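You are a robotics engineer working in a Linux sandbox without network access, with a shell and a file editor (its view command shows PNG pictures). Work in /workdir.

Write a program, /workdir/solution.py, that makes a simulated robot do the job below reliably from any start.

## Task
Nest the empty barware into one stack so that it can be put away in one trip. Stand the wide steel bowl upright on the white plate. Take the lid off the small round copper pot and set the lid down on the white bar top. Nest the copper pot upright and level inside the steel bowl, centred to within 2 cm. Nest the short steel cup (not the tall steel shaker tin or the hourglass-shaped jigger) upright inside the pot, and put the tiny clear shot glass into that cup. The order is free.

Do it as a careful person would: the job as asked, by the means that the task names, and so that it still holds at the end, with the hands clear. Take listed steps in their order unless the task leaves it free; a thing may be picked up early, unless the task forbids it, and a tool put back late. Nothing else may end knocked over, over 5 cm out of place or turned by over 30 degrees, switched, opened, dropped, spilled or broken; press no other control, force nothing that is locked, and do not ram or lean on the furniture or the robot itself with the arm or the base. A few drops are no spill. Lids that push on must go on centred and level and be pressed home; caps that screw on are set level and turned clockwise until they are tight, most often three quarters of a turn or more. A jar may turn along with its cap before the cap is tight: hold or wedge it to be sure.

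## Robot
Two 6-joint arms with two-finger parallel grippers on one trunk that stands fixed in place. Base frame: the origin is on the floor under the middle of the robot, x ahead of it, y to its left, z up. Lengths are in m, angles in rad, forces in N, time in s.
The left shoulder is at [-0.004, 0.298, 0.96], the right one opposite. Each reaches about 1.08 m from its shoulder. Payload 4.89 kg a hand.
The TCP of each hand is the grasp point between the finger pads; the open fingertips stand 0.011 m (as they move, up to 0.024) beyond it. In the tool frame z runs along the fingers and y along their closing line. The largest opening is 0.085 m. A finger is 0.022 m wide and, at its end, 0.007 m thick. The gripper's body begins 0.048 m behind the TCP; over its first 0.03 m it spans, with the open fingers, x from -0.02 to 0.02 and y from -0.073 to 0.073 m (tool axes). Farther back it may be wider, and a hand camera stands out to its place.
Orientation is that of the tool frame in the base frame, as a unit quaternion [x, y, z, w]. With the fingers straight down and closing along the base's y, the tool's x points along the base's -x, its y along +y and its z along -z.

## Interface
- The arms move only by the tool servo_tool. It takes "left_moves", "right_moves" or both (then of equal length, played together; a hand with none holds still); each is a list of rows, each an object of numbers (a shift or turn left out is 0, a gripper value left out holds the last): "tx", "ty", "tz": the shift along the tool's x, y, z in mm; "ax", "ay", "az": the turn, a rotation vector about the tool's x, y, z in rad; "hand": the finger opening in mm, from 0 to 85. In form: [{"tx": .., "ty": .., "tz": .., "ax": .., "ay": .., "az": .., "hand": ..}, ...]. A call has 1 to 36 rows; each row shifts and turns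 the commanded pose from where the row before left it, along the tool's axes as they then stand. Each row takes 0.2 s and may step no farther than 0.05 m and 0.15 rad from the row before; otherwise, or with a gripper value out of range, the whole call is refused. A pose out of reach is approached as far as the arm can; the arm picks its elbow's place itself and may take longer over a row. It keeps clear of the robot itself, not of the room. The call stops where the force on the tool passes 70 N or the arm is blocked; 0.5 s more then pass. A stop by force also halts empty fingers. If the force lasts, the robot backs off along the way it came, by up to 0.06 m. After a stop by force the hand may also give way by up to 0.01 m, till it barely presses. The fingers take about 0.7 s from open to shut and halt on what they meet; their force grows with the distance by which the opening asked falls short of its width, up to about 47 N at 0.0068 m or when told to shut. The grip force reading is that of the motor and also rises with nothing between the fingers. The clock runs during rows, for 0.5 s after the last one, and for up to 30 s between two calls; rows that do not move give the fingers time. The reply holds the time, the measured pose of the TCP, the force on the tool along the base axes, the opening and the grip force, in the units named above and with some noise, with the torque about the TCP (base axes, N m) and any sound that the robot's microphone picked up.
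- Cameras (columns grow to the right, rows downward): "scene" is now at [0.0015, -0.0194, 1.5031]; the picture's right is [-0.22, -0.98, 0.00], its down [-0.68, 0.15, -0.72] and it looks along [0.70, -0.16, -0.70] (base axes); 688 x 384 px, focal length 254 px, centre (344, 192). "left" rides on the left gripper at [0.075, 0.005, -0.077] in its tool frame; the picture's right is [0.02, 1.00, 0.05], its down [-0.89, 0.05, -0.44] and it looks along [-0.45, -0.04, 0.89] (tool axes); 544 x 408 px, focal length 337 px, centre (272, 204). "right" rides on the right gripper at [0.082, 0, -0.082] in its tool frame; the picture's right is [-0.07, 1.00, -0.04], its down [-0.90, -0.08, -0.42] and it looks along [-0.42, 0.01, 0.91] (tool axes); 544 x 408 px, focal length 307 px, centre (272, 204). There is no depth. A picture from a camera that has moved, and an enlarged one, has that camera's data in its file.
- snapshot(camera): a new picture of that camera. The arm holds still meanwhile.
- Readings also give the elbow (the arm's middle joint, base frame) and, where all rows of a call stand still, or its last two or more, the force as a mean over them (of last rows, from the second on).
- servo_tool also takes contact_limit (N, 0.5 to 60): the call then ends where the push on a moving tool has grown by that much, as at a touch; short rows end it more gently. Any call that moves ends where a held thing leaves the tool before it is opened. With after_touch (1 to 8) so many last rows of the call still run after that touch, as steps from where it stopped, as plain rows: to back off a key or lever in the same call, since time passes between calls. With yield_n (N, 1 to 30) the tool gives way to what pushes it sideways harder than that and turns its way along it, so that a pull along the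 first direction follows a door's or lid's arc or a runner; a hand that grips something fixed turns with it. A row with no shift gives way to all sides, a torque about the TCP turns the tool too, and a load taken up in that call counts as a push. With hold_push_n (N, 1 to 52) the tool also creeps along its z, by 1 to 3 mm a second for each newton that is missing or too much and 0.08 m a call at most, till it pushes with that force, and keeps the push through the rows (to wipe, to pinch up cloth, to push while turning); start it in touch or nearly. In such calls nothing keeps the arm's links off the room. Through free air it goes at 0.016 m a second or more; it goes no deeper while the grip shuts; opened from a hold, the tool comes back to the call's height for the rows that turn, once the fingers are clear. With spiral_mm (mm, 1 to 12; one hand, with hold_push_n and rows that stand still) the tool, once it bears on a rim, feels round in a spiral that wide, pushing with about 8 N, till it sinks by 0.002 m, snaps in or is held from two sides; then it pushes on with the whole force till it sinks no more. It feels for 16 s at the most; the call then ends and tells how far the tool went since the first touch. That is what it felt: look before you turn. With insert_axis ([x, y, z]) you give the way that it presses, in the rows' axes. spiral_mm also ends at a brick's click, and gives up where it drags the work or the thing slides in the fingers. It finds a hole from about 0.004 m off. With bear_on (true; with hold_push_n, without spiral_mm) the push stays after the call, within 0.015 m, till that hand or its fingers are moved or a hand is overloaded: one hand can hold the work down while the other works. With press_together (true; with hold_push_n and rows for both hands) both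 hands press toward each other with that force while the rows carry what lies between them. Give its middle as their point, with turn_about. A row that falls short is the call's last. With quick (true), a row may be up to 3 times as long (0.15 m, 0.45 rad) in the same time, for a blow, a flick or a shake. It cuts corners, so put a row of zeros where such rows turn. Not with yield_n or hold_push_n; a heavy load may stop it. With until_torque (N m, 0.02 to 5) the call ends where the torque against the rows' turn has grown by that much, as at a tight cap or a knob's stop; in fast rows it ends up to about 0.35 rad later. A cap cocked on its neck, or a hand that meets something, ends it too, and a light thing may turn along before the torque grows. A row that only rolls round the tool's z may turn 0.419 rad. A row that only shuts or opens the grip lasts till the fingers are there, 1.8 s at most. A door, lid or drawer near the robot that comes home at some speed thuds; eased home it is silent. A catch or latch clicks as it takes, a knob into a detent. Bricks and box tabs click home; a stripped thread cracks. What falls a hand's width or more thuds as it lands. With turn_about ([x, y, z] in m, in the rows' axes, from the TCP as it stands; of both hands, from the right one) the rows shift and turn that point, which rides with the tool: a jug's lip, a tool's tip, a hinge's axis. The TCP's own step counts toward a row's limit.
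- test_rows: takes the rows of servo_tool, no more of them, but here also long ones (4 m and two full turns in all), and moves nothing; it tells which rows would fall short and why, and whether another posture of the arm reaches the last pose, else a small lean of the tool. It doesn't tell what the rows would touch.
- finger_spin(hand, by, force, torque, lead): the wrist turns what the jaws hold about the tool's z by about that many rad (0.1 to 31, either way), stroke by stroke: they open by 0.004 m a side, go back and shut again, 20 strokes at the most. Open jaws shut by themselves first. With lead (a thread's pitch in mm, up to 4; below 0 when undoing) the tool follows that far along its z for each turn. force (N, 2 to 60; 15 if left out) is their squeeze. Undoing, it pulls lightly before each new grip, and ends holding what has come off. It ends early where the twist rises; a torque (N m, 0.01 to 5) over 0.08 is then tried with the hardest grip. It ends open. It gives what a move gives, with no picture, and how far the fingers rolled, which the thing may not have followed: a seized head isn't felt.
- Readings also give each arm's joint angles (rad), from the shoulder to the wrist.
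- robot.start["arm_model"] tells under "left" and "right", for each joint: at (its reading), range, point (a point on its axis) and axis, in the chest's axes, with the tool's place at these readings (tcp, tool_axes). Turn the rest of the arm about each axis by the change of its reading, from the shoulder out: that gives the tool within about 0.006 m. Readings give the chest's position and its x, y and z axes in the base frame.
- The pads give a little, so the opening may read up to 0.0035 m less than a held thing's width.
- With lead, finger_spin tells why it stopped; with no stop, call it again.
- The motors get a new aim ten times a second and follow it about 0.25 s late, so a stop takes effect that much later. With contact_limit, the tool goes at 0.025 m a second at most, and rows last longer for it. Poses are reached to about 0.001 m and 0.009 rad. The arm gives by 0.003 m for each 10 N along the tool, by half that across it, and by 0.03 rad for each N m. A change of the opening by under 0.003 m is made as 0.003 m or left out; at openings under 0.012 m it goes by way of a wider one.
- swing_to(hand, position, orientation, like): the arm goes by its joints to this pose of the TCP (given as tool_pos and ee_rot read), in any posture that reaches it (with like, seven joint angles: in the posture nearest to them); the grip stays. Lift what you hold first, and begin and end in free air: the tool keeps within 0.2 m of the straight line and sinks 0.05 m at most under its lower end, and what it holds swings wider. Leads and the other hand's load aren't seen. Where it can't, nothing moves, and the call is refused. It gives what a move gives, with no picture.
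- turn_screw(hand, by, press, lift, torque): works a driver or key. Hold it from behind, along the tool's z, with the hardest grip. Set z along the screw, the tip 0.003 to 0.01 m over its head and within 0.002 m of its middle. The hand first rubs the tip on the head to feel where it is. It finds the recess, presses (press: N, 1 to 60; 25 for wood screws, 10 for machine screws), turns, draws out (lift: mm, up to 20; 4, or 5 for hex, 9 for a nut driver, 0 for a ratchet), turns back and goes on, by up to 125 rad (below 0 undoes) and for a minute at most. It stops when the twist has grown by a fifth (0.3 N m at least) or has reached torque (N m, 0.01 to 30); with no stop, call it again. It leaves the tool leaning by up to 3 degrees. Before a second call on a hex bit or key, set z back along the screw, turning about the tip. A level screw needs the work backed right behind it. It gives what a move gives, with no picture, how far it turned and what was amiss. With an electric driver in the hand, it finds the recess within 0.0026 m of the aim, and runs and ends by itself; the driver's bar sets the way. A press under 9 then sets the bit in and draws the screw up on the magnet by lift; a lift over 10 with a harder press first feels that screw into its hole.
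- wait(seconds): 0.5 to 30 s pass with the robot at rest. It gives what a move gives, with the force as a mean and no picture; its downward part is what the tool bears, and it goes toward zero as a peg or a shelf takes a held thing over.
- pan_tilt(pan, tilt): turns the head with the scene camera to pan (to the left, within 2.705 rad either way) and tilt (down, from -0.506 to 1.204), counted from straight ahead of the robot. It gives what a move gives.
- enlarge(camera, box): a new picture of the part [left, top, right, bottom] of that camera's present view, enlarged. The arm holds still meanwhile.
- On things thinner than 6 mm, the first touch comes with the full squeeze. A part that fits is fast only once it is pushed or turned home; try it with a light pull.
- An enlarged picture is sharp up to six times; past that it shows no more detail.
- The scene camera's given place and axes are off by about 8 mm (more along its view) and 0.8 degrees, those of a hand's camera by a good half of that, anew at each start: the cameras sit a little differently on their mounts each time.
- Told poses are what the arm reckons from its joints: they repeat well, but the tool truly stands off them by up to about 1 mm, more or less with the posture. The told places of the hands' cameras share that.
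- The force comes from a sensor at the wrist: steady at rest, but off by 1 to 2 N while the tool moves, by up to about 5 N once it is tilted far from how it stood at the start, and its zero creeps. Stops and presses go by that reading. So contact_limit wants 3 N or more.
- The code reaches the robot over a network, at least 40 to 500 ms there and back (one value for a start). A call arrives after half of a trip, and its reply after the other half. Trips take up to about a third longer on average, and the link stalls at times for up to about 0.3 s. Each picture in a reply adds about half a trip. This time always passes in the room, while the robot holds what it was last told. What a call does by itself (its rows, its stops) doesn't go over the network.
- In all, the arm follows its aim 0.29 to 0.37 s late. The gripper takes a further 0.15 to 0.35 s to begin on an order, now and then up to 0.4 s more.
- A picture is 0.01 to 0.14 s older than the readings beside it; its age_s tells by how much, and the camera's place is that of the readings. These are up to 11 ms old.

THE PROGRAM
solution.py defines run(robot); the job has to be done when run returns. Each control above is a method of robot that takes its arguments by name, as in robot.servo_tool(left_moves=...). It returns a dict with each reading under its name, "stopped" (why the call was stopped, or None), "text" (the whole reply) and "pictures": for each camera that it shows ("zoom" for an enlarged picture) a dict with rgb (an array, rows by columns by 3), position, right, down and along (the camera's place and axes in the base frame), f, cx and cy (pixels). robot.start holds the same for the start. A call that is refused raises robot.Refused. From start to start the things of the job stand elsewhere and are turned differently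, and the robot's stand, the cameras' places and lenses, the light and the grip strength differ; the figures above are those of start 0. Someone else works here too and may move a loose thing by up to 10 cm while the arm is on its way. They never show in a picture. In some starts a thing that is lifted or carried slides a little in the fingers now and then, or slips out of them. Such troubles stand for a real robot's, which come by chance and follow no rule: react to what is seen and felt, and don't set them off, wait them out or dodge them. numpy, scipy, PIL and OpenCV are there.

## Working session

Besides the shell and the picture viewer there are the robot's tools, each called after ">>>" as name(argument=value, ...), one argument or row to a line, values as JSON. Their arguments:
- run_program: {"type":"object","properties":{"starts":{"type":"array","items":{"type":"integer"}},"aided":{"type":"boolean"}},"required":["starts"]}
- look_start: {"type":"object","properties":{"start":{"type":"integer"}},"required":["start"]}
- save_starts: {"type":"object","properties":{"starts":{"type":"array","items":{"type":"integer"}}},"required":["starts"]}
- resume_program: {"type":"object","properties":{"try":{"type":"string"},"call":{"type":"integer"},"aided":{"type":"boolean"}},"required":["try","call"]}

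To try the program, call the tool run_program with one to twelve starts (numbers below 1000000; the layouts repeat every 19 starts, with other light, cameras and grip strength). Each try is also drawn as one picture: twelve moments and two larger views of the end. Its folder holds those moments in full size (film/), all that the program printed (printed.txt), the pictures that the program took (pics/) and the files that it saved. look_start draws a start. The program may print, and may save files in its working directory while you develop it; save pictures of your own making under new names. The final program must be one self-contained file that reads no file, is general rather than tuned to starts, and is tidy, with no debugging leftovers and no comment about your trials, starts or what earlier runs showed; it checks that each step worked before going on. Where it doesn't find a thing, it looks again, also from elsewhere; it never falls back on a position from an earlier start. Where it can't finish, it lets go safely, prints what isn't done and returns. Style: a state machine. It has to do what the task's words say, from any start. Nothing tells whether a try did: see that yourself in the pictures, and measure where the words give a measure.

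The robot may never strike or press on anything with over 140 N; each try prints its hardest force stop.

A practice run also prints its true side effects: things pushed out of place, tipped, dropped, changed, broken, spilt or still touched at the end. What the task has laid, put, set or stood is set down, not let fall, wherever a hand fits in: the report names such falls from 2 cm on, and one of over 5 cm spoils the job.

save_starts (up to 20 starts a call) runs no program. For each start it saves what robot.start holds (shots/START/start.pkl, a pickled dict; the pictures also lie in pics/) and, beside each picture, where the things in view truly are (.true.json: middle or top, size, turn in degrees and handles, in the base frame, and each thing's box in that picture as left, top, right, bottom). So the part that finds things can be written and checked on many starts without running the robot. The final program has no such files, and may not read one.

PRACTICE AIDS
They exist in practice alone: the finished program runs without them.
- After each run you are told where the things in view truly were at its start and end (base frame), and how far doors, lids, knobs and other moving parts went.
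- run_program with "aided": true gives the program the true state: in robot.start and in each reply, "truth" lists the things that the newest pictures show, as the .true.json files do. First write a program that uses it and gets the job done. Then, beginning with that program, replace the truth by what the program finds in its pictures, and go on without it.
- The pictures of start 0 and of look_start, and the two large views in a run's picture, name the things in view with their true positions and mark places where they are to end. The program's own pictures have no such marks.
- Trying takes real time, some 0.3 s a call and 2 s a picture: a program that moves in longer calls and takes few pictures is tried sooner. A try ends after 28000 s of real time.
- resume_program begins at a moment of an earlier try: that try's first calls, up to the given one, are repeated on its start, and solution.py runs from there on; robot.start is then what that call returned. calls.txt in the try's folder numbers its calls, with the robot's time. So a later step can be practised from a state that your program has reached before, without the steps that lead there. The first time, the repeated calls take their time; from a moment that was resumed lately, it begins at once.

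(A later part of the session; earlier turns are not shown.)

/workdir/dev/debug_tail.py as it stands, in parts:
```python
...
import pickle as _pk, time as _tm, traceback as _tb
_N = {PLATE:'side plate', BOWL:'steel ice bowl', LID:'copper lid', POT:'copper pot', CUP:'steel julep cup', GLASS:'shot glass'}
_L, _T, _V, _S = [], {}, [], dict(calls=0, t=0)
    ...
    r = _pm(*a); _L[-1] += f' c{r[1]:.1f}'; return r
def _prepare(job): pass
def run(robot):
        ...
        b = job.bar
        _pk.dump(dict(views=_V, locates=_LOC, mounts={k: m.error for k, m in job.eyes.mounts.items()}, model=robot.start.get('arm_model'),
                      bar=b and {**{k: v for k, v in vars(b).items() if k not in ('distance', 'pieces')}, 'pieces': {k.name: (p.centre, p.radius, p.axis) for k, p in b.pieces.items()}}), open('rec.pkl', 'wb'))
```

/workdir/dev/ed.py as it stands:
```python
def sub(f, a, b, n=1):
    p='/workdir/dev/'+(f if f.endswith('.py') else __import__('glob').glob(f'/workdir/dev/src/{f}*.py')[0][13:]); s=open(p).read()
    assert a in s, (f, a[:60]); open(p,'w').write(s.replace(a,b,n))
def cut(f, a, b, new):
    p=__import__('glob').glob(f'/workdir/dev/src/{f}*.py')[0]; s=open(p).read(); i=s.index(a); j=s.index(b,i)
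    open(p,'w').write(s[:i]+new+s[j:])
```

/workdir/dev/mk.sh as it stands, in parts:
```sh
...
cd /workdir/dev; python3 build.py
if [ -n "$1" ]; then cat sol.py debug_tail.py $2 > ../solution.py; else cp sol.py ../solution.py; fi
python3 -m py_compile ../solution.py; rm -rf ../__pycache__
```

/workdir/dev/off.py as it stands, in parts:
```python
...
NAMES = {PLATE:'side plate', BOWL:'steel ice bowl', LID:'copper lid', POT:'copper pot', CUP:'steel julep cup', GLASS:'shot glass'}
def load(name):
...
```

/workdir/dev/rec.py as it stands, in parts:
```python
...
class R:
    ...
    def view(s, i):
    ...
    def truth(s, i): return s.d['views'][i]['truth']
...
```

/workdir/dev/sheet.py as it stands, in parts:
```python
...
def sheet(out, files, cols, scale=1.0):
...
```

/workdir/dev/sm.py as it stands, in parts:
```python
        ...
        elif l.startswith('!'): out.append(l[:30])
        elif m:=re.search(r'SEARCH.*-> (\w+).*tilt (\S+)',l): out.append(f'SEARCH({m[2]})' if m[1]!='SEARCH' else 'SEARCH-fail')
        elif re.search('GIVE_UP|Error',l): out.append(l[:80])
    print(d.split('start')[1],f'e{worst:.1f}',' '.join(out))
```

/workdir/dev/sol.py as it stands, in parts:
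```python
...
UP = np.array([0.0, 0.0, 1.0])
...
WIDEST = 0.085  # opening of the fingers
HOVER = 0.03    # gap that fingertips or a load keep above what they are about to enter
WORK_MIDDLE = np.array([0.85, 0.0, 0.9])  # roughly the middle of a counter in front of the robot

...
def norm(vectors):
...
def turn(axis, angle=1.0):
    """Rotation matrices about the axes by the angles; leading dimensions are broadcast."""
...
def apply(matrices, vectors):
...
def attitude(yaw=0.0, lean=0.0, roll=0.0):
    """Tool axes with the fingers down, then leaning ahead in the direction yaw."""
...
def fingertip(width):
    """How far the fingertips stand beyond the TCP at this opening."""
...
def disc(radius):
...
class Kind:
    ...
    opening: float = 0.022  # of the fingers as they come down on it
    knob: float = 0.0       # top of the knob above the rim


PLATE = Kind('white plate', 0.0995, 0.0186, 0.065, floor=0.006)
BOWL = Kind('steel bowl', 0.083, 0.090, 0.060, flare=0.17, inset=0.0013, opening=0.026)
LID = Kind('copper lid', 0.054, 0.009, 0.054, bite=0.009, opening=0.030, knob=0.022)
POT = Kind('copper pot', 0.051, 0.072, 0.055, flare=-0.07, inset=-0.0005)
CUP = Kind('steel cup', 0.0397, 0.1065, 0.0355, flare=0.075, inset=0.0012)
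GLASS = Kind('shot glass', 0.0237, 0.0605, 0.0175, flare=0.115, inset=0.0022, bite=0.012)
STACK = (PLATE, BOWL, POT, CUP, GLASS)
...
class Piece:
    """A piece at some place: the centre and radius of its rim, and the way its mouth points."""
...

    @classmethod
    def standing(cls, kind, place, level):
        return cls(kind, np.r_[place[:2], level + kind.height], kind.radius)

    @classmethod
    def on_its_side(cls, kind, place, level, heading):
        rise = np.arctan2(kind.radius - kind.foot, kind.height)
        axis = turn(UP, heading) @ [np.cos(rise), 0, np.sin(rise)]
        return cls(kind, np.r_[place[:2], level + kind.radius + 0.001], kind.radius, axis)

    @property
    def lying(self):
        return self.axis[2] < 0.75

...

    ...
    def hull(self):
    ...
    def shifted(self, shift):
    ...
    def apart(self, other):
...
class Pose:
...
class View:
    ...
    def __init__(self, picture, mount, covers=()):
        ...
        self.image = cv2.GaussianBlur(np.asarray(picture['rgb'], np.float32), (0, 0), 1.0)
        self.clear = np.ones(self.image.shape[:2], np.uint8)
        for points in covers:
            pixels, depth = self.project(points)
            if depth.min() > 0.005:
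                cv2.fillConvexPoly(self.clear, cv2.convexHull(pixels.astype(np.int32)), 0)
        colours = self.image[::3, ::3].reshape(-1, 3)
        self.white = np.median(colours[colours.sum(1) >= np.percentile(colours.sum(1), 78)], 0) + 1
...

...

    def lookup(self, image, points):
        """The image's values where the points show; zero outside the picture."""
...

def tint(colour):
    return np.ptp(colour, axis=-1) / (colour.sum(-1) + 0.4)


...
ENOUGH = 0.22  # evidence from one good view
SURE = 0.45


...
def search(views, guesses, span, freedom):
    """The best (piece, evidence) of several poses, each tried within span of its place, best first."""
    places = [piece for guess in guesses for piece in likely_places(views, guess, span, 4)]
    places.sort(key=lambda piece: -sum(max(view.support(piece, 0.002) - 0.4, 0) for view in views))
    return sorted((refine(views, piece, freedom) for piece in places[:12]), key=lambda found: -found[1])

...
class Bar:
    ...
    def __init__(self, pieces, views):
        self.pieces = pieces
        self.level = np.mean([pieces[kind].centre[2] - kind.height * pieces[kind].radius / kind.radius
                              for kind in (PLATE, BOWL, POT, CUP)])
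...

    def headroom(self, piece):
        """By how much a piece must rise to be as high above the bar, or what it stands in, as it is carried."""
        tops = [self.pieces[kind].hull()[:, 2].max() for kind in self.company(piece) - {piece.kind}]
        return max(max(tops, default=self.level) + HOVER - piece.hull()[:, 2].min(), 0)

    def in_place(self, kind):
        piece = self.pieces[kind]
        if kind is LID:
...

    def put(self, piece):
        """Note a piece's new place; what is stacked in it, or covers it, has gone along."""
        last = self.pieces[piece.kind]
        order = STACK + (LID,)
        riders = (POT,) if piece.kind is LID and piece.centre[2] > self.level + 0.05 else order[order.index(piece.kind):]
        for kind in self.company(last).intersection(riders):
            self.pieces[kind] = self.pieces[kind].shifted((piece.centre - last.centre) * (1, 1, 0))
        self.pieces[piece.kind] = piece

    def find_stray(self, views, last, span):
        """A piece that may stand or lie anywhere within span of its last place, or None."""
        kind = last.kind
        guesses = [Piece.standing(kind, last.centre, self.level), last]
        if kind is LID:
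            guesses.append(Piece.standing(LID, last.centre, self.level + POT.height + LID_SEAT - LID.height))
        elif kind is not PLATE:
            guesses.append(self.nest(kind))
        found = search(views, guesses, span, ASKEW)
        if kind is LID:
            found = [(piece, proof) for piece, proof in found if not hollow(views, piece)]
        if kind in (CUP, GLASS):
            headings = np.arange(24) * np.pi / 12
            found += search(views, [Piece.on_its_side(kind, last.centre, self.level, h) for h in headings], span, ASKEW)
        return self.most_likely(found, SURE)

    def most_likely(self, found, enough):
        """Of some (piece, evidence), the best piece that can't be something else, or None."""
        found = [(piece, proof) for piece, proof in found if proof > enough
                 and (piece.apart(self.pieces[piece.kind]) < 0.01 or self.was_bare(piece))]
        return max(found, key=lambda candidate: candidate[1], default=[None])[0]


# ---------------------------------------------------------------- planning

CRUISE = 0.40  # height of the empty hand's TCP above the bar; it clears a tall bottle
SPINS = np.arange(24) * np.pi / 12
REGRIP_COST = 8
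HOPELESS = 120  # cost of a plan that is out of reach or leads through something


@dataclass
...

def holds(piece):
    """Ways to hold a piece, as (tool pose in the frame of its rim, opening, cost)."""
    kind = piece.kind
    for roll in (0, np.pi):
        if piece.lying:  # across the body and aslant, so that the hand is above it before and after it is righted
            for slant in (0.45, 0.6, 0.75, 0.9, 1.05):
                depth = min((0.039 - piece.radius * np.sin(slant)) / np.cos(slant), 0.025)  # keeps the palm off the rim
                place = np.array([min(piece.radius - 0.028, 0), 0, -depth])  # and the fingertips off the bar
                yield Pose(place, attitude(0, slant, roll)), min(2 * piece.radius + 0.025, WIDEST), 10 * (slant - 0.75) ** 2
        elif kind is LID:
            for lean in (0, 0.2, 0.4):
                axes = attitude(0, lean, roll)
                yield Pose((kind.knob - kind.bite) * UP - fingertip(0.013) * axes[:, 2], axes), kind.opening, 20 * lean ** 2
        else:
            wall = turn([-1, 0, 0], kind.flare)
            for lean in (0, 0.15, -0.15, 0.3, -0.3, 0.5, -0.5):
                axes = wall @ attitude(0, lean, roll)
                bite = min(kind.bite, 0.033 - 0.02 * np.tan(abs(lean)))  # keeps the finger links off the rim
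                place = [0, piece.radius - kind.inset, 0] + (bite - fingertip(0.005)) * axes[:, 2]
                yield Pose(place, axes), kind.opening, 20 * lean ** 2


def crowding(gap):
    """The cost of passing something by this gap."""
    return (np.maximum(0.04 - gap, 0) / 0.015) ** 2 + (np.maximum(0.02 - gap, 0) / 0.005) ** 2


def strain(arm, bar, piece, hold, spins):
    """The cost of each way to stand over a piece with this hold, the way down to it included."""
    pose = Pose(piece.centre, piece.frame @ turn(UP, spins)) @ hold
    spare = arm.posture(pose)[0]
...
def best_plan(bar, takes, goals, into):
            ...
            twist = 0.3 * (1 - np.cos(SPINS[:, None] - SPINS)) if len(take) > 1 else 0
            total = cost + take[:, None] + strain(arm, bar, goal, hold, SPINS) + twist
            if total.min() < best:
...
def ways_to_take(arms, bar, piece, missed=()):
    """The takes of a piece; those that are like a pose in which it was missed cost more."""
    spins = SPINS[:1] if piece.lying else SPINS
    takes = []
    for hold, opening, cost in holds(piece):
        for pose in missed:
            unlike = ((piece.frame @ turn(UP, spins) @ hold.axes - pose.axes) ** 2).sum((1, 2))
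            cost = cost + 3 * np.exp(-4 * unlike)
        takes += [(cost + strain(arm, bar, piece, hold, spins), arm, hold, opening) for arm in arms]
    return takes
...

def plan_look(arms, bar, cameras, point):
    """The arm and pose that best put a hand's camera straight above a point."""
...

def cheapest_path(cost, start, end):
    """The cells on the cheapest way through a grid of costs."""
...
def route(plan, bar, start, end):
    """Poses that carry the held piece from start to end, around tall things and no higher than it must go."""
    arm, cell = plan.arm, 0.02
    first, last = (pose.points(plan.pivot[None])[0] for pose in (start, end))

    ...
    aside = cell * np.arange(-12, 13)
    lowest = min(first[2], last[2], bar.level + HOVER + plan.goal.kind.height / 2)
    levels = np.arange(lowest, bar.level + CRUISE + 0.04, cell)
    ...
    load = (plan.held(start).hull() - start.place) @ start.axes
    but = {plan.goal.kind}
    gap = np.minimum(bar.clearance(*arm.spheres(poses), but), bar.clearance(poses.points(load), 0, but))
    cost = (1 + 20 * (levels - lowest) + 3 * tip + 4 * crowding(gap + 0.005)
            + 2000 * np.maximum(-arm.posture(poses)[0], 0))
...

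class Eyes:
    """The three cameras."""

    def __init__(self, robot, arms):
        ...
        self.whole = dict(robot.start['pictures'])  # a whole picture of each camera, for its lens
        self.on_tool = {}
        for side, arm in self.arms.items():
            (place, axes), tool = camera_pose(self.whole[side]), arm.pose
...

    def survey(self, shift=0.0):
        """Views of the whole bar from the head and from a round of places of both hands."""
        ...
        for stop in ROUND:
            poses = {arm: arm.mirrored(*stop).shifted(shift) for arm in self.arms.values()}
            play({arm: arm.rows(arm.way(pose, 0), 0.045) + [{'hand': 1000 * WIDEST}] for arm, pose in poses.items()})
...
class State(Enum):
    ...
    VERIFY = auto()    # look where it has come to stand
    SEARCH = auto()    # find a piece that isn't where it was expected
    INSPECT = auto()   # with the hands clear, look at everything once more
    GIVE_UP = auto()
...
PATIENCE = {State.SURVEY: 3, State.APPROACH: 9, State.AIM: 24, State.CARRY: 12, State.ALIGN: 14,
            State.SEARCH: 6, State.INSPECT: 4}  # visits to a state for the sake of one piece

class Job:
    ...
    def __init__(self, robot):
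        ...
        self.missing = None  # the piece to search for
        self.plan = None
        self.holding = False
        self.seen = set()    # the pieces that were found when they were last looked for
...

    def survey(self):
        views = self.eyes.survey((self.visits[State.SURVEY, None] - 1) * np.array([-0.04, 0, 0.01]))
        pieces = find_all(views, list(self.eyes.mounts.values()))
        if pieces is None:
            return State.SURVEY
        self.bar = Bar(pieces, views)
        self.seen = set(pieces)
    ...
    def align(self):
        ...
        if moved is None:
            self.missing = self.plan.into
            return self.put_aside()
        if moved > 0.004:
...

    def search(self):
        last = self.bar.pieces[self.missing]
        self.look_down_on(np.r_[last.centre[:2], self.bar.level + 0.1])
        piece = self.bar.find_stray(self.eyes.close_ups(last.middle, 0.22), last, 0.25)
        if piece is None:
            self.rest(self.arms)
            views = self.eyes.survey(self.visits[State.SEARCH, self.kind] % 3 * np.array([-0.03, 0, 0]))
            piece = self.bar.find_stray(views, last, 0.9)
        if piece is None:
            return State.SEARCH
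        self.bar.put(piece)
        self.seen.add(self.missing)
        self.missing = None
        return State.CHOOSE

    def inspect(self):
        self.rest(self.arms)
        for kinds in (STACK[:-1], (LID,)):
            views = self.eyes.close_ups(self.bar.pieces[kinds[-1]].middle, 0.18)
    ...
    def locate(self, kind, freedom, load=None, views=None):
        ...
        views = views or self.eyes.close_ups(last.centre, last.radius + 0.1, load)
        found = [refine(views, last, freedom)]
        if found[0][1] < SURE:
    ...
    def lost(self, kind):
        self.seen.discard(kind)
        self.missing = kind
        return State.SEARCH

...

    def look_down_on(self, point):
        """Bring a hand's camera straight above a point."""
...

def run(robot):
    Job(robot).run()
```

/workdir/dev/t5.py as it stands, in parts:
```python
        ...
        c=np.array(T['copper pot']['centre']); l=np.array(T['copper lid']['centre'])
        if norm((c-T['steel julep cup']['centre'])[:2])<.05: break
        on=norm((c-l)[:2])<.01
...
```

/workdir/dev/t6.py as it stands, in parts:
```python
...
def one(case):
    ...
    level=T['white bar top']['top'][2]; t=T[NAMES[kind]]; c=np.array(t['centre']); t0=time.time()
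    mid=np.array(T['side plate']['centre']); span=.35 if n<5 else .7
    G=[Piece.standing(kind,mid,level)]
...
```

```bash
cd /workdir/dev; python3 - <<'E'
import pickle
for n in ('steel julep cup','shot glass','copper pot','steel ice bowl','side plate'):
    print(n,{tuple(pickle.load(open(f'../data/{s}.pkl','rb'))['truth'][n]['size']) for s in range(19)})
from ed import *
sub('p3','''        self.clear = np.ones(self.image.shape[:2], np.uint8)
        for points in covers:
            pixels, depth = self.project(points)
            if depth.min() > 0.005:
                cv2.fillConvexPoly(self.clear, cv2.convexHull(pixels.astype(np.int32)), 0)
''','''        self.clear = self.outside(covers)
''')
sub('p3','''    def lookup(self''','''    def outside(self, covers):
        """The mask of the pixels that the hulls of these sets of points leave free."""
        mask = np.ones(self.image.shape[:2], np.uint8)
        for points in covers:
            pixels, depth = self.project(points)
            if depth.min() > 0.005:
                cv2.fillConvexPoly(mask, cv2.convexHull(pixels.astype(np.int32)), 0)
        return mask

    def lookup(self''')
sub('p3','''

def tint(colour)''','''
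    def news(self, before, covers):
        """Per pixel: 0 hidden, 1 as in an earlier view from the same place, 2 among edges that this one lacked."""
        old, new = (view.slope / view.white.mean() for view in (before, self))
        fresh = (new > 0.012 + 1.5 * cv2.dilate(old, disc(1))).astype(np.uint8)
        return (1 + cv2.dilate(fresh, disc(8))) * self.clear * cv2.erode(self.outside(covers), disc(12))


def tint(colour)''')
E
cat > t7.py <<'E'
from rec import *
from sheet import sheet
ims=[]
for run,kind,a in (('017_start5',GLASS,117),('017_start9',GLASS,117)):
    r=R(run); V=[r.view(i) for i in range(a,a+16)]; B=[r.view(i) for i in range(16)]; T=r.truth(a+15); level=T['white bar top']['top'][2]
    P=[Piece(k,np.array(T[NAMES[k]]['centre'])+(k.height/2-k.knob/2)*UP,k.radius) for k in NAMES if k is not kind]
    N=[v.news(b,[p.hull() for p in P]) for v,b in zip(V,B)]
    g=r.d['bar']['ground']+.025*UP
    c=np.array([v.lookup(n,g) for v,n in zip(V,N)]); s=(c==2).sum(0)/((c>0).sum(0)+2)
    i=np.unravel_index(s.argmax(),s.shape); print(s.max(),g[i]*1000,T[NAMES[kind]]['centre'], s[norm(g-g[i])>.08].max())
    ims+=[np.dstack([N[k]*120]*3) for k in (0,4,9)]+[np.dstack([cv2.resize((s*255).astype(np.uint8)[::-1,::-1],None,fx=3,fy=3)]*3)]
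sheet('../pics/a.png',ims,4,.5)
E
python3 t7.py
```

```text
steel julep cup {(0.083, 0.083, 0.108)}
shot glass {(0.05, 0.049, 0.06)}
copper pot {(0.112, 0.109, 0.072)}
steel ice bowl {(0.168, 0.168, 0.09)}
side plate {(0.2, 0.197, 0.02)}
0.8666666666666667 [930.  330.  933.1] [0.97, 0.332, 0.928] 0.8571428571428571
0.8181818181818182 [1290.  -300.   917.7] [0.73, 0.012, 1.01] 0.6363636363636364
```

View /workdir/pics/a.png

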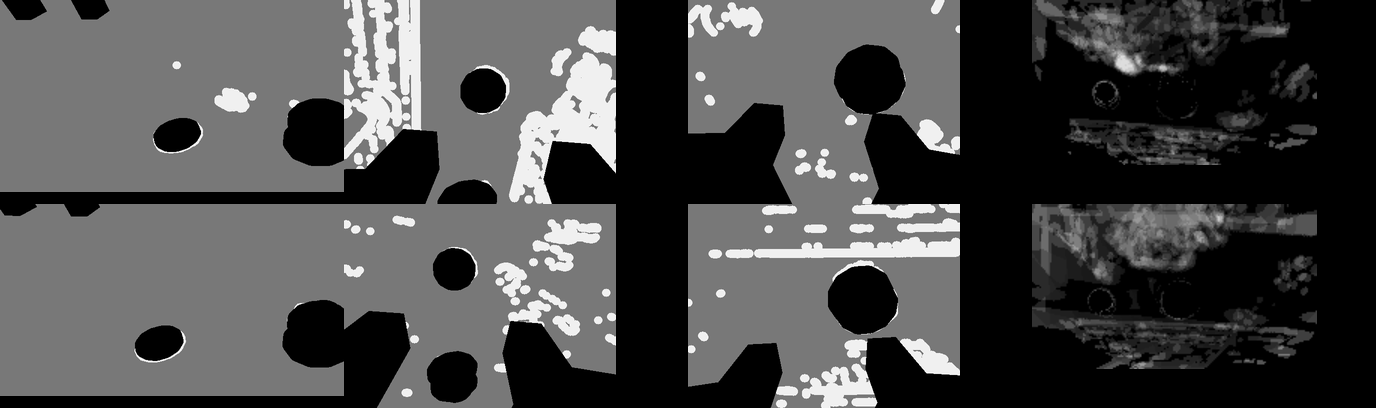

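```bash
cd /workdir/dev; python3 - <<'E'
from ed import *
sub('p3','''        old, new = (view.slope / view.white.mean() for view in (before, self))
        fresh = (new > 0.012 + 1.5 * cv2.dilate(old, disc(1))).astype(np.uint8)
        return (1 + cv2.dilate(fresh, disc(8))) * self.clear * cv2.erode(self.outside(covers), disc(12))
''','''        marks = Pose(*self.pose()).points(np.array(list(product((-0.2, 0.2), (-0.2, 0.2), (0.55,)))))
        warp = cv2.getPerspectiveTransform(*(np.float32(view.project(marks)[0]) for view in (before, self)))
        old, new = (view.slope / view.white.mean() for view in (before, self))
        old = cv2.warpPerspective(cv2.dilate(old, disc(2)), warp, new.shape[::-1], borderValue=1)
        fresh = cv2.dilate((new > 0.012 + 1.5 * old).astype(np.uint8), disc(8))
        return (1 + fresh) * self.clear * cv2.erode(self.outside(covers), disc(14))
''')
E
sed -i 's/, s\[norm(g-g\[i\])>.08\].max())/, s[norm(g-g[i])>.08].max(), s[norm(g-g[i])>.25].max())/' t7.py; python3 t7.py
```

```text
0.8666666666666667 [940.  310.  933.1] [0.97, 0.332, 0.928] 0.8571428571428571 0.3333333333333333
0.36363636363636365 [1140.  -180.   917.7] [0.73, 0.012, 1.01] 0.3333333333333333 0.3333333333333333
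```

View /workdir/pics/a.png

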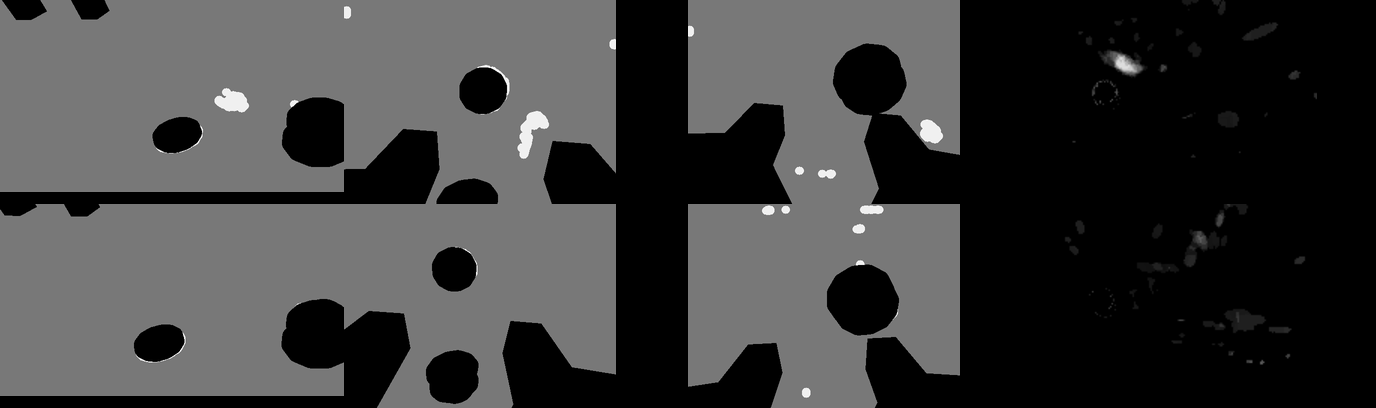

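```bash
cd /workdir/dev; python3 - <<'E'
from ed import *
sub('p1','''    knob: float = 0.0       # top of the knob above the rim
''','''    knob: float = 0.0       # top of the knob above the rim

    @property
    def lift(self):
        """How high it is carried: should it slip, it lands just clear of the moving fingertips."""
        return self.bite + 0.014
''')
sub('p1','HOVER = 0.03    # gap that fingertips or a load keep above what they are about to enter\n','SPINS = np.arange(24) * np.pi / 12\n')
sub('p5','SPINS = np.arange(24) * np.pi / 12\n','HOVER = 0.03   # gap between the fingertips and a piece while the hand takes aim\n')
cut('p1','''    @classmethod
    def on_its_side''','''    @property
    def lying''','''    @classmethod
    def tilted(cls, kind, place, height, tilt):
        """Pieces with the rim's centre at this height that lean by this angle, each to another side."""
        return [cls(kind, np.r_[place[:2], height], kind.radius, axis)
                for axis in turn(UP, SPINS) @ [np.sin(tilt), 0, np.cos(tilt)]]

    @classmethod
    def on_its_side(cls, kind, place, level):
        return cls.tilted(kind, place, level + kind.radius + 0.001, np.arctan2(kind.height, kind.radius - kind.foot))

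''')
cut('p4','    def headroom','    def in_place','''    def headroom(self, piece):
        """By how much a piece must rise to be carried clear of the bar and of the pieces under and around it."""
        tops = [other.hull()[:, 2].max() for kind, other in self.pieces.items()
                if kind is not piece.kind and other.apart(piece) < other.radius + piece.radius]
        return max(max(tops, default=self.level) + piece.kind.lift - piece.hull()[:, 2].min(), 0)

''')
s=open('src/p4_bar.py').read(); i=s.index('    def put(self')
open('src/p4_bar.py','w').write(s[:i]+'''    def put(self, piece):
        """Note a piece's new place; what is nested in it has gone along, and the covered pot with its lid."""
        last = self.pieces[piece.kind]
        if piece.kind is LID:
            riders = [POT] * int(min(piece.centre[2], last.centre[2]) > self.level + POT.height)
        else:
            riders = STACK[STACK.index(piece.kind):]
        for kind in self.company(last).intersection(riders):
            self.pieces[kind] = self.pieces[kind].shifted((piece.centre - last.centre) * (1, 1, 0))
        self.pieces[piece.kind] = piece

    def find_again(self, views, kind, freedom):
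        """A piece at or near its last place and standing as it did, or None."""
        last = self.pieces[kind]
        found = [refine(views, last, freedom)]
        if found[0][1] < SURE:
            found += [(piece, proof - 0.05) for piece, proof in search(views, [last], 0.15, freedom)
                      if piece.apart(last) < 0.01 or self.was_bare(piece) and proof > SURE]
        piece, proof = max(found, key=lambda candidate: candidate[1])
        return piece if proof > ENOUGH else None

    def find_stray(self, views, kind, place):
        """A piece that stands, lies or is propped up anyhow around a place, or None."""
        upright = [Piece.standing(kind, place, self.level + raised) for raised in (0, 0.014, POT.height)]
        propped = [guess for height, tilt in product(np.arange(0.035, 0.18, 0.02), (0.3, 0.6, 0.95, 1.3, 1.7))
                   for guess in Piece.tilted(kind, place, self.level + height, tilt)[::2]]
        best, most = None, SURE
        for guesses in (upright, Piece.on_its_side(kind, place, self.level), propped):
            for piece, proof in search(views, guesses, 0.2, ASKEW):
                if (proof > most and (self.was_bare(piece) or evidence(self.views, piece) < SURE)
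                        and (kind not in (LID, POT) or hollow(views, piece) == (kind is POT))):
                    best, most = piece, proof
            if most > 2 * SURE:
                break
        return best

    def disturbed_place(self, views, kind, searched):
        """Where a new survey shows something that is neither in the first one nor a known piece; else the stack."""
        covers = [piece.hull() for other, piece in self.pieces.items() if other is not kind]
        codes = np.array([view.lookup(view.news(before, covers), self.ground + 0.025 * UP)
                          for view, before in zip(views, self.views)])
        share = cv2.blur((codes == 2).sum(0) / ((codes > 0).sum(0) + 2), (3, 3))
        for place in searched:
            share[norm((self.ground - place)[..., :2]) < 0.08] /= 2
        return self.ground.reshape(-1, 3)[share.argmax()] if share.max() > 0.42 else self.pieces[PLATE].centre


''')
sub('p4','        self.pieces = pieces\n','        self.pieces, self.views = pieces, views\n')
sub('p3','SURE = 0.45\n','SURE = 0.6     # more than one view can give\n')
sub('p3','''    """The best (piece, evidence) of several poses, each tried within span of its place, best first."""''','''    """The likeliest (piece, evidence) for several poses, each tried within span of its place."""''')
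sub('p3','''    return sorted((refine(views, piece, freedom) for piece in places[:12]), key=lambda found: -found[1])''','''    return [refine(views, piece, freedom) for piece in places[:12]]''')
# holds
cut('p5','def holds(piece):','def crowding','''def holds(piece):
    """Ways to hold a piece, as (tool pose in the frame of its rim, opening, cost).

    A lying piece is held aslant, so that the hand is above it both before and after it is righted.
    """
    kind = piece.kind
    slant = 0.75 * piece.lying
    leans = slant + np.array((-0.3, -0.15, 0, 0.15, 0.3) if piece.lying else (0, 0.15, 0.3, 0.45))
    for lean, roll in product(leans, (0, np.pi)):
        cost = 20 * (lean - slant) ** 2
        axes = attitude(0, lean, roll)
        if kind is LID:
            yield Pose((kind.knob - kind.bite) * UP - fingertip(0.013) * axes[:, 2], axes), kind.opening, cost
        elif piece.lying and 2 * piece.radius < WIDEST:  # across the body, palm off the rim, fingertips off the bar
            depth = min((0.039 - piece.radius * np.sin(lean)) / np.cos(lean), 0.025)
            place = np.array([min(piece.radius - 0.028, 0), 0, -depth])
            yield Pose(place, axes), min(2 * piece.radius + 0.025, WIDEST), cost
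        else:  # by the wall, with the finger links off the rim
            depth = min(kind.bite, 0.033 - 0.02 * np.tan(lean)) - fingertip(0.005)
            for sideways in {lean, -lean}:
                axes = turn([-1, 0, 0], kind.flare) @ attitude(0, sideways, roll)
                yield Pose([0, piece.radius - kind.inset, 0] + depth * axes[:, 2], axes), kind.opening, cost


''')
sub('p5','spins = SPINS[:1] if piece.lying else SPINS\n    takes = []\n    for hold, opening, cost in holds(piece):\n','''takes = []
    for hold, opening, cost in holds(piece):
        cost = cost + 1000 * piece.lying * np.sin(SPINS) ** 2  # on a lying piece the fingers close level
''')
sub('p5','turn(UP, spins) @ hold.axes - pose.axes','turn(UP, SPINS) @ hold.axes - pose.axes')
sub('p5','strain(arm, bar, piece, hold, spins), arm','strain(arm, bar, piece, hold), arm')
sub('p5','def strain(arm, bar, piece, hold, spins):','def strain(arm, bar, piece, hold):')
sub('p5','pose = Pose(piece.centre, piece.frame @ turn(UP, spins)) @ hold','pose = Pose(piece.centre, piece.frame @ turn(UP, SPINS)) @ hold')
sub('p5','strain(arm, bar, goal, hold, SPINS)','strain(arm, bar, goal, hold)')
cut('p5','def plan_look','def cheapest_path','''def plan_look(arms, bar, cameras, point, sight):
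    """The arm and pose that best let a hand's camera look down on a point; sight turns that view off the vertical."""
    options = []
    for arm, slant, distance in product(arms, (0, 0.2), (0.26, 0.34, 0.44)):
        camera = cameras[arm.side]
        axes = sight @ turn(UP, SPINS) @ turn([1, 0, 0], np.pi + slant) @ camera.axes.T
        poses = Pose(point + distance * sight @ UP - apply(axes, camera.place), axes)
        poses, tip = arm.within_reach(poses, camera.place)
        spare, _, roll, *_ = arm.posture(poses)
        gap = np.minimum(bar.clearance(*arm.spheres(poses)), bar.clearance(poses.place[:, None], 0.055))
        cost = (crowding(gap - 0.01) + 8 * tip + 2 * slant + 8 * distance + 2 * norm(poses.place - arm.pose.place)
                + 0.2 * np.abs(roll) + 100 * ((np.abs(roll) > 2.6) | (spare < 0)))
        options.append((cost.min(), arm, poses[cost.argmin()]))
    return min(options, key=lambda option: option[0])[1:]


''')
sub('p5','bar.level + HOVER + plan.goal.kind.height / 2','bar.level + kind.lift + kind.height / 2')
sub('p5','    arm, cell = plan.arm, 0.02\n','    arm, kind, cell = plan.arm, plan.goal.kind, 0.02\n')
sub('p5','''    but = {plan.goal.kind}
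    gap = np.minimum(bar.clearance(*arm.spheres(poses), but), bar.clearance(poses.points(load), 0, but))
''','''    gap = np.minimum(bar.clearance(*arm.spheres(poses), but=[kind]),
                     bar.clearance(poses.points(load), min(kind.lift - 0.035, 0), but=[kind]))
''')
# job
sub('p6','''    def survey(self, shift=0.0):''','''    def survey(self):''')
sub('p6','.shifted(shift) for arm','.shifted(self.shift) for arm')
sub('p6','''        self.on_tool = {}
''','''        self.shift = np.zeros(3)  # of the hands' round
        self.on_tool = {}
''')
sub('p6','''self.eyes.survey((self.visits[State.SURVEY, None] - 1) * np.array([-0.04, 0, 0.01]))''','self.eyes.survey()')
sub('p6','''        if pieces is None:
            return State.SURVEY''','''        if pieces is None:
            self.eyes.shift += (-0.04, 0, 0.01)
            return State.SURVEY''')
sub('p6','''    SEARCH = auto()    # find a piece that isn't where it was expected
''','''    SEARCH = auto()    # look from several sides for a piece that isn't as expected
    SWEEP = auto()     # look over the whole bar for the next place to search
''')
sub('p6','State.SEARCH: 6,','State.SEARCH: 9, State.SWEEP: 4,')
sub('p6','''        self.plan = None
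''','''        self.places = []     # where it has been searched for, and last where it is to be
        self.plan = None
''')
cut('p6','    def search(self):','    def inspect','''    def search(self):
        point = np.r_[self.places[-1][:2], self.bar.level + 0.06]
        views = [self.eyes.view(self.look_down_on(point, sight).side) for sight in SIDE_SIGHTS]
        self.look_down_on(point)
        piece = self.bar.find_stray(views + self.eyes.close_ups(point, 0.2), self.missing, point)
        if piece is None:
            return State.SWEEP
        self.bar.put(piece)
        self.seen.add(self.missing)
        self.missing = None
        return State.CHOOSE

    def sweep(self):
        self.rest(self.arms)
        self.places.append(self.bar.disturbed_place(self.eyes.survey(), self.missing, self.places[1:]))
        return State.SEARCH

''')
cut('p6','        found = [refine(views, last, freedom)]','        if piece is None:\n            return None','        piece = self.bar.find_again(views, kind, freedom)\n')
sub('p6','''        self.missing = kind
        return State.SEARCH''','''        self.missing, self.places = kind, [self.bar.pieces[kind].middle]
        return State.SEARCH''')
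sub('p6','''            self.missing = self.plan.into
''','''            self.lost(self.plan.into)
''')
cut('p6','    def look_down_on','def run(robot)','''    def look_down_on(self, point, sight=(0, 0, 0)):
        """Bring a hand's camera above a point; returns its arm."""
        arm, pose = plan_look(self.arms, self.bar, self.eyes.on_tool, point, turn(sight))
        self.rest([other for other in self.arms if other is not arm])
        self.travel(arm, pose, WIDEST)
        return arm


''')
sub('p6','''

class Eyes:''','''SIDE_SIGHTS = ((0.3, -0.3, 0), (-0.3, -0.3, 0))  # turns of a line of sight off the vertical, as rotation vectors


class Eyes:''')
sub('debug_tail.py','def _prepare(job): pass','''_fs = Bar.find_stray; _STRAY = []
def _find_stray(s, views, kind, place):
    p = _fs(s, views, kind, place); _STRAY.append((kind.name, [v.id for v in views], place))
    if p: _L.append('     stray ' + ' '.join(f'{v.support(p):.2f}' for v in views) + f' = {evidence(views, p):.2f}')
    return p
Bar.find_stray = _find_stray
def _prepare(job): pass''')
sub('debug_tail.py','locates=_LOC,','locates=_LOC, strays=_STRAY,')
sub('debug_tail.py',"('distance', 'pieces')","('distance', 'pieces', 'views')")
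sub('sm.py',"        elif re.search('GIVE_UP","        elif m:=re.search(r'stray .*= (\\S+)',l): out.append('ev'+m[1])\n        elif re.search('GIVE_UP")
sub('sm.py',"'SEARCH-fail'","f'SEARCH-fail({m[2]})'")
E
(echo; echo "_SEED=1; _P={BOWL:.1,LID:.3,POT:.3,CUP:.6,GLASS:1}"; cat x_slip.py) > x.py; ./mk.sh debug x.py; python3 -m pyflakes sol.py 2>&1 | head -5
```

```text
python3.13: No module named pyflakes
```

>>> run_program(
  starts=[11,12,13,15,16,17,18,3],
  aided=true,
)

```text
start 11: the program ran to its end; ended at 541 s after 226 calls; force stops 0; side effects: copper pot tipped; copper pot was dropped, not set down; copper pot lid was dropped, not set down; copper lid was let fall 9 cm into its place; copper pot was let fall 11 cm into its place; picture: runs/018_start11/film.png
truly, at the start (base frame, m): steel ice bowl middle [0.735, -0.355, 0.954], turned -13.0 degrees; side plate middle [0.797, 0.009, 0.919], turned 28.0 degrees; copper lid middle [0.631, 0.203, 0.991], turned 94.0 degrees; white bar top top [0.916, -0.173, 0.909], turned -95.0 degrees; copper pot middle [0.631, 0.203, 0.945], turned 94.0 degrees; steel julep cup middle [0.694, -0.188, 0.963], turned 29.0 degrees; shot glass middle [0.79, 0.307, 0.939], turned 14.0 degrees
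truly, at the end (base frame, m): steel ice bowl middle [0.805, 0.003, 0.963], turned 4.0 degrees; side plate middle [0.8, 0.006, 0.919], turned 29.0 degrees; copper lid middle [0.87, 0.521, 0.924], turned 167.0 degrees; white bar top top [0.916, -0.173, 0.909], turned -95.0 degrees; copper pot middle [0.665, 0.281, 0.945], turned -55.0 degrees; steel julep cup middle [0.694, -0.188, 0.963], turned 29.0 degrees; copper pot top [0.665, 0.281, 0.977], turned -55.0 degrees; shot glass middle [0.79, 0.307, 0.939], turned 14.0 degrees; rested tequila bottle stopper middle [0.687, 0.483, 1.23], turned -44.0 degrees
The copper lid slipped from the fingers.
The copper pot slipped from the fingers.
Not done: nest the copper pot in the bowl; nest the steel cup in the pot; put the shot glass into the cup

start 12: the program ran to its end; ended at 338 s after 198 calls; force stops 0; side effects: copper pot was dropped, not set down; copper pot was let fall 12 cm into its place; picture: runs/018_start12/film.png
truly, at the start (base frame, m): steel ice bowl middle [0.932, -0.264, 0.936], turned 89.0 degrees; side plate middle [0.731, 0.093, 0.901], turned 10.0 degrees; copper lid middle [0.772, 0.412, 0.973], turned 174.0 degrees; white bar top top [0.978, 0.002, 0.891], turned -85.0 degrees; copper pot middle [0.772, 0.412, 0.927], turned 174.0 degrees; steel julep cup middle [0.689, -0.227, 0.945], turned 107.0 degrees; shot glass middle [0.653, 0.437, 0.921], turned 58.0 degrees
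truly, at the end (base frame, m): steel ice bowl middle [0.728, 0.09, 0.943], turned 137.0 degrees; side plate middle [0.728, 0.09, 0.901], turned 10.0 degrees; copper lid middle [0.72, 0.58, 0.906], turned 104.0 degrees; white bar top top [0.978, 0.002, 0.891], turned -85.0 degrees; copper pot middle [0.732, 0.087, 0.937], turned 140.0 degrees; ice bowl top [0.728, 0.09, 0.901], turned 137.0 degrees; steel julep cup middle [0.729, 0.084, 0.959], turned 120.0 degrees; copper pot top [0.732, 0.087, 0.905], turned 140.0 degrees; shot glass middle [0.729, 0.079, 0.939], turned 87.0 degrees
The copper lid slipped from the fingers.
The copper pot slipped from the fingers.
The steel cup slipped from the fingers.
The shot glass slipped from the fingers.
The barware is nested.

start 13: the program ran to its end; ended at 265 s after 150 calls; force stops 0; side effects: none; picture: runs/018_start13/film.png
truly, at the start (base frame, m): steel ice bowl middle [0.703, -0.371, 0.938], turned 72.0 degrees; side plate middle [0.744, 0.069, 0.903], turned -80.0 degrees; copper lid middle [0.781, 0.33, 0.975], turned -64.0 degrees; white bar top top [0.892, -0.074, 0.893], turned -87.0 degrees; copper pot middle [0.781, 0.33, 0.929], turned -64.0 degrees; ice bowl top [0.703, -0.371, 0.897], turned 72.0 degrees; steel julep cup middle [0.74, -0.119, 0.947], turned -174.0 degrees; copper pot top [0.781, 0.33, 0.897], turned -64.0 degrees; shot glass middle [0.576, 0.102, 0.923], turned -79.0 degrees
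truly, at the end (base frame, m): steel ice bowl middle [0.744, 0.069, 0.944], turned 101.0 degrees; side plate middle [0.744, 0.069, 0.903], turned -80.0 degrees; copper lid middle [0.691, 0.49, 0.908], turned -79.0 degrees; white bar top top [0.892, -0.074, 0.893], turned -87.0 degrees; copper pot middle [0.743, 0.066, 0.939], turned -66.0 degrees; ice bowl top [0.744, 0.069, 0.903], turned 101.0 degrees; steel julep cup middle [0.741, 0.071, 0.961], turned -147.0 degrees; copper pot top [0.743, 0.066, 0.907], turned -66.0 degrees; shot glass middle [0.741, 0.07, 0.941], turned -119.0 degrees; malt whiskey bottle stopper middle [0.689, -0.635, 1.132], turned -23.0 degrees
The copper lid slipped from the fingers.
The steel cup slipped from the fingers.
The shot glass slipped from the fingers.
The barware is nested.

start 15: the program ran to its end; ended at 271 s after 127 calls; force stops 0; side effects: none; picture: runs/018_start15/film.png
truly, at the start (base frame, m): steel ice bowl middle [0.918, -0.405, 0.952], turned -61.0 degrees; side plate middle [0.808, 0.019, 0.916], turned -87.0 degrees; copper lid middle [0.727, 0.369, 0.989], turned 134.0 degrees; white bar top top [0.972, -0.128, 0.906], turned -91.0 degrees; copper pot middle [0.727, 0.369, 0.942], turned 134.0 degrees; steel julep cup middle [0.673, -0.158, 0.96], turned 89.0 degrees; shot glass middle [0.896, 0.151, 0.936], turned -120.0 degrees
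truly, at the end (base frame, m): steel ice bowl middle [0.809, 0.02, 0.958], turned -34.0 degrees; side plate middle [0.808, 0.02, 0.916], turned -87.0 degrees; copper lid middle [0.841, 0.52, 0.922], turned 134.0 degrees; white bar top top [0.972, -0.128, 0.906], turned -91.0 degrees; copper pot middle [0.808, 0.022, 0.953], turned 144.0 degrees; ice bowl top [0.809, 0.021, 0.917], turned -34.0 degrees; steel julep cup middle [0.804, 0.02, 0.975], turned 131.0 degrees; copper pot top [0.808, 0.022, 0.921], turned 144.0 degrees; shot glass middle [0.803, 0.018, 0.955], turned 138.0 degrees
The copper pot slipped from the fingers.
The shot glass slipped from the fingers.
The barware is nested.

start 16: the program ran to its end; ended at 283 s after 142 calls; force stops 0; side effects: none; picture: runs/018_start16/film.png
truly, at the start (base frame, m): steel ice bowl middle [0.656, -0.44, 0.954], turned 60.0 degrees; side plate middle [0.79, -0.023, 0.919], turned -88.0 degrees; copper lid middle [0.777, 0.362, 0.991], turned 98.0 degrees; white bar top top [0.945, -0.154, 0.909], turned -92.0 degrees; copper pot middle [0.777, 0.362, 0.945], turned 98.0 degrees; steel julep cup middle [0.719, -0.184, 0.963], turned -39.0 degrees; copper pot top [0.777, 0.362, 0.913], turned 98.0 degrees; shot glass middle [0.658, 0.057, 0.939], turned -175.0 degrees
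truly, at the end (base frame, m): steel ice bowl middle [0.79, -0.022, 0.96], turned 101.0 degrees; side plate middle [0.79, -0.022, 0.919], turned -88.0 degrees; copper lid middle [0.75, 0.551, 0.924], turned 98.0 degrees; white bar top top [0.945, -0.154, 0.909], turned -92.0 degrees; copper pot middle [0.796, -0.012, 0.955], turned 104.0 degrees; ice bowl top [0.789, -0.022, 0.919], turned 101.0 degrees; steel julep cup middle [0.796, -0.012, 0.977], turned 110.0 degrees; copper pot top [0.796, -0.012, 0.923], turned 104.0 degrees; shot glass middle [0.658, 0.057, 0.939], turned -175.0 degrees; rested tequila bottle stopper middle [0.847, -0.311, 1.23], turned 92.0 degrees
The steel bowl slipped from the fingers.
The copper pot slipped from the fingers.
The steel cup slipped from the fingers.
There is no safe way to move the copper pot.
Not done: nest the copper pot in the bowl; put the shot glass into the cup

start 17: the program ran to its end; ended at 260 s after 171 calls; force stops 0; side effects: none; picture: runs/018_start17/film.png
truly, at the start (base frame, m): steel ice bowl middle [0.811, -0.453, 0.935], turned 85.0 degrees; side plate middle [0.77, -0.05, 0.9], turned 179.0 degrees; copper lid middle [0.8, 0.313, 0.973], turned -104.0 degrees; white bar top top [0.96, -0.189, 0.89], turned -94.0 degrees; copper pot middle [0.8, 0.313, 0.926], turned -104.0 degrees; steel julep cup middle [0.651, -0.345, 0.944], turned 174.0 degrees; shot glass middle [0.757, 0.187, 0.92], turned -115.0 degrees
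truly, at the end (base frame, m): steel ice bowl middle [0.769, -0.051, 0.942], turned 111.0 degrees; side plate middle [0.769, -0.051, 0.9], turned 180.0 degrees; copper lid middle [0.87, 0.129, 0.906], turned -119.0 degrees; white bar top top [0.96, -0.189, 0.89], turned -94.0 degrees; copper pot middle [0.772, -0.054, 0.937], turned -103.0 degrees; ice bowl top [0.769, -0.051, 0.901], turned 111.0 degrees; steel julep cup middle [0.774, -0.061, 0.959], turned -167.0 degrees; copper pot top [0.772, -0.055, 0.905], turned -103.0 degrees; shot glass middle [0.771, -0.052, 0.939], turned -104.0 degrees
The steel cup slipped from the fingers.
The shot glass slipped from the fingers.
The barware is nested.

start 18: the program ran to its end; ended at 300 s after 178 calls; force stops 0; side effects: copper pot was dropped, not set down; copper pot was let fall 12 cm into its place; picture: runs/018_start18/film.png
truly, at the start (base frame, m): steel ice bowl middle [0.944, -0.283, 0.949], turned -96.0 degrees; side plate middle [0.699, 0.097, 0.914], turned 14.0 degrees; copper lid middle [0.65, 0.323, 0.986], turned -19.0 degrees; white bar top top [0.889, 0.002, 0.904], turned -83.0 degrees; copper pot middle [0.65, 0.323, 0.94], turned -19.0 degrees; steel julep cup middle [0.667, -0.132, 0.958], turned -25.0 degrees; shot glass middle [0.676, 0.441, 0.934], turned 94.0 degrees
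truly, at the end (base frame, m): steel ice bowl middle [0.7, 0.098, 0.955], turned -97.0 degrees; side plate middle [0.7, 0.098, 0.914], turned 14.0 degrees; copper lid middle [0.569, 0.549, 0.919], turned -9.0 degrees; white bar top top [0.889, 0.002, 0.904], turned -83.0 degrees; copper pot middle [0.701, 0.1, 0.95], turned -35.0 degrees; ice bowl top [0.7, 0.098, 0.914], turned -97.0 degrees; steel julep cup middle [0.701, 0.099, 0.972], turned -9.0 degrees; copper pot top [0.701, 0.1, 0.918], turned -35.0 degrees; shot glass middle [0.704, 0.089, 0.952], turned -31.0 degrees; black rum bottle cap middle [0.746, 0.592, 1.149], turned 145.0 degrees
The copper lid slipped from the fingers.
The copper pot slipped from the fingers.
The shot glass slipped from the fingers.
The barware is nested.

start 3: the program ran to its end; ended at 266 s after 140 calls; force stops 0; side effects: none; picture: runs/018_start3/film.png
truly, at the start (base frame, m): steel ice bowl middle [0.924, -0.304, 0.936], turned -63.0 degrees; side plate middle [0.78, 0.099, 0.901], turned 160.0 degrees; copper lid middle [0.865, 0.36, 0.974], turned 91.0 degrees; white bar top top [0.967, -0.058, 0.891], turned -90.0 degrees; copper pot middle [0.865, 0.36, 0.927], turned 91.0 degrees; steel julep cup middle [0.712, -0.129, 0.945], turned -36.0 degrees; copper pot top [0.865, 0.36, 0.895], turned 91.0 degrees; shot glass middle [0.68, 0.259, 0.921], turned 31.0 degrees
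truly, at the end (base frame, m): steel ice bowl middle [0.78, 0.101, 0.943], turned -20.0 degrees; side plate middle [0.78, 0.101, 0.901], turned 161.0 degrees; copper lid middle [0.781, 0.519, 0.907], turned 76.0 degrees; white bar top top [0.967, -0.058, 0.891], turned -90.0 degrees; copper pot middle [0.781, 0.101, 0.938], turned 77.0 degrees; ice bowl top [0.78, 0.101, 0.902], turned -20.0 degrees; steel julep cup middle [0.783, 0.094, 0.96], turned -53.0 degrees; copper pot top [0.781, 0.101, 0.906], turned 77.0 degrees; shot glass middle [0.782, 0.087, 0.94], turned -3.0 degrees; mint amaro bottle cap middle [0.783, -0.512, 1.168], turned 159.0 degrees
The shot glass slipped from the fingers.
The barware is nested.
```

```bash
cd /workdir; python3 dev/sm.py 018
```

```text
3 e2.5 | bowl r | lid l | pot l | cup l | glass l SLIP7 SEARCH(14/16) ev1.89 | glass l cup~5.3 low17.6/f37 glass~None SEARCH(11/0) ev1.24
11 e1.8 | bowl r | lid l c7.4 ! heard: thud SLIP15 SEARCH(3/0) ev1.74 | lid l | pot l SLIP7 SEARCH(0/180) SEARCH(0/180) SEARCH(0/180) SEARCH(0/180) SEARCH(0/180) 225 t510 GIVE_UP
12 e5.9 | bowl r bowl~6.4 | lid l grasp(w12.9,z-3.9) SLIP2 SEARCH(3/0) ev1.94 | lid l | pot l pot~7.9 ! heard: thud SLIP14 SEARCH(1/0) ev2.28 | pot l | cup r SLIP12 SEARCH(2/0) ev2.44 | cup l | glass l SLIP1 SEARCH(83/83) ev1.08 | glass>aside r c8.5 grasp(w45.2,z0.3) | glass l low16.5/f38 bowl~5.4
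13 e3.0 | bowl r | lid l SLIP1 SEARCH(2/3) ev1.93 | lid l | pot l | cup r cup~79.3 | cup r SLIP7 SEARCH(18/19) ev2.25 | cup r | glass l ! heard: thud SLIP9 SEARCH(7/0) ev1.19
15 e2.8 | bowl r | lid l | pot l SLIP3 SEARCH(1/0) ev1.94 | pot l | cup l | glass l SLIP8 SEARCH(16/0) ev1.20
16 e2.0 | bowl r SLIP5 SEARCH(0/0) ev1.78 | bowl r | lid l grasp(w12.9,z-5.4) low-4.4/f-0 | pot l SLIP11 SEARCH(0/0) ev1.92 | pot l low5.8/f11 | cup r SLIP10 SEARCH(1/0) ev2.45 | cup r pot~9.5 | pot r 141 t276 GIVE_UP
17 e1.7 | bowl r bowl~None SEARCH(1/0) ev1.50 | bowl r | lid l c5.3 | pot l | cup r SLIP1 SEARCH(1/0) ev1.98 | cup r cup~9.9 | glass l SLIP8 SEARCH(16/24) ev1.25 | glass l low16.4/f30 glass~None SEARCH(5/0) ev1.23
18 e4.0 | bowl r | lid l c4.3 SLIP4 SEARCH(0/0) ev2.40 | lid l c4.4 | pot l pot~9.2 SLIP10 SEARCH(2/0) ev1.99 | pot l pot~6.7 | cup l cup~5.4 | glass l SLIP9 SEARCH(83/83) ev0.90 | glass>aside l grasp(w45.6,z-1.3) | glass l low17.8/f39 pot~5.1 weak:potv91=0.36
```

```bash
cd /workdir/dev; cat > t8.py <<'E'
import pickle,glob,re,sys,numpy as np
N={'steel bowl':'steel ice bowl','copper lid':'copper lid','copper pot':'copper pot','steel cup':'steel julep cup','shot glass':'shot glass'}
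for d in sorted(glob.glob(f'../runs/{sys.argv[1]}_*')):
    R=pickle.load(open(d+'/rec.pkl','rb')); kind=None; slip=None; out=[]
    for l in open(d+'/log.txt'):
        if m:=re.search(r'CHOOSE.* (\w+ \w+) (left|right)',l): kind=m[1]
        if 'left the tool' in l: slip='fake' if 'fake' in l else 'REAL'
        if (m:=re.search(r'SEARCH.* v(\d+)',l)) and slip:
            t=R['views'][int(m[1])+1]['truth'][N[kind]]; e=R['views'][-1]['truth'][N[kind]]
            out.append(f"{kind.split()[1]} {slip} d{np.linalg.norm(np.subtract(t['centre'],e['centre']))*100:.0f} t{t['tilt']}"); slip=None
    print(d[8:],' | '.join(out))
E
python3 t8.py '01[78]'
```

```text
017_start10 cup fake d26 t87
017_start2 bowl fake d42 t0 | pot fake d20 t0 | cup fake d0 t87 | cup REAL d0 t87
017_start5 bowl fake d21 t0 | lid fake d13 t0 | cup fake d15 t87 | glass fake d0 t83 | lid REAL d0 t0
017_start6 lid fake d18 t7 | cup fake d1 t0 | glass fake d18 t83
017_start7 pot fake d30 t0 | cup fake d0 t74 | lid REAL d1 t0
017_start9 bowl fake d18 t0 | lid fake d18 t0 | pot fake d18 t0 | glass fake d0 t26
018_start11 lid fake d2 t0 | pot fake d0 t180
018_start12 lid fake d5 t0 | pot fake d1 t0 | cup fake d0 t0 | glass fake d23 t83
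018_start13 lid fake d18 t3 | cup fake d15 t19 | glass fake d0 t0
018_start15 pot fake d30 t0 | glass fake d0 t0
018_start16 bowl REAL d44 t0 | pot fake d15 t0 | cup fake d0 t0
018_start17 cup fake d29 t0 | glass fake d9 t24
018_start18 lid fake d20 t0 | pot fake d2 t0 | glass fake d20 t83
018_start3 glass fake d10 t16
```

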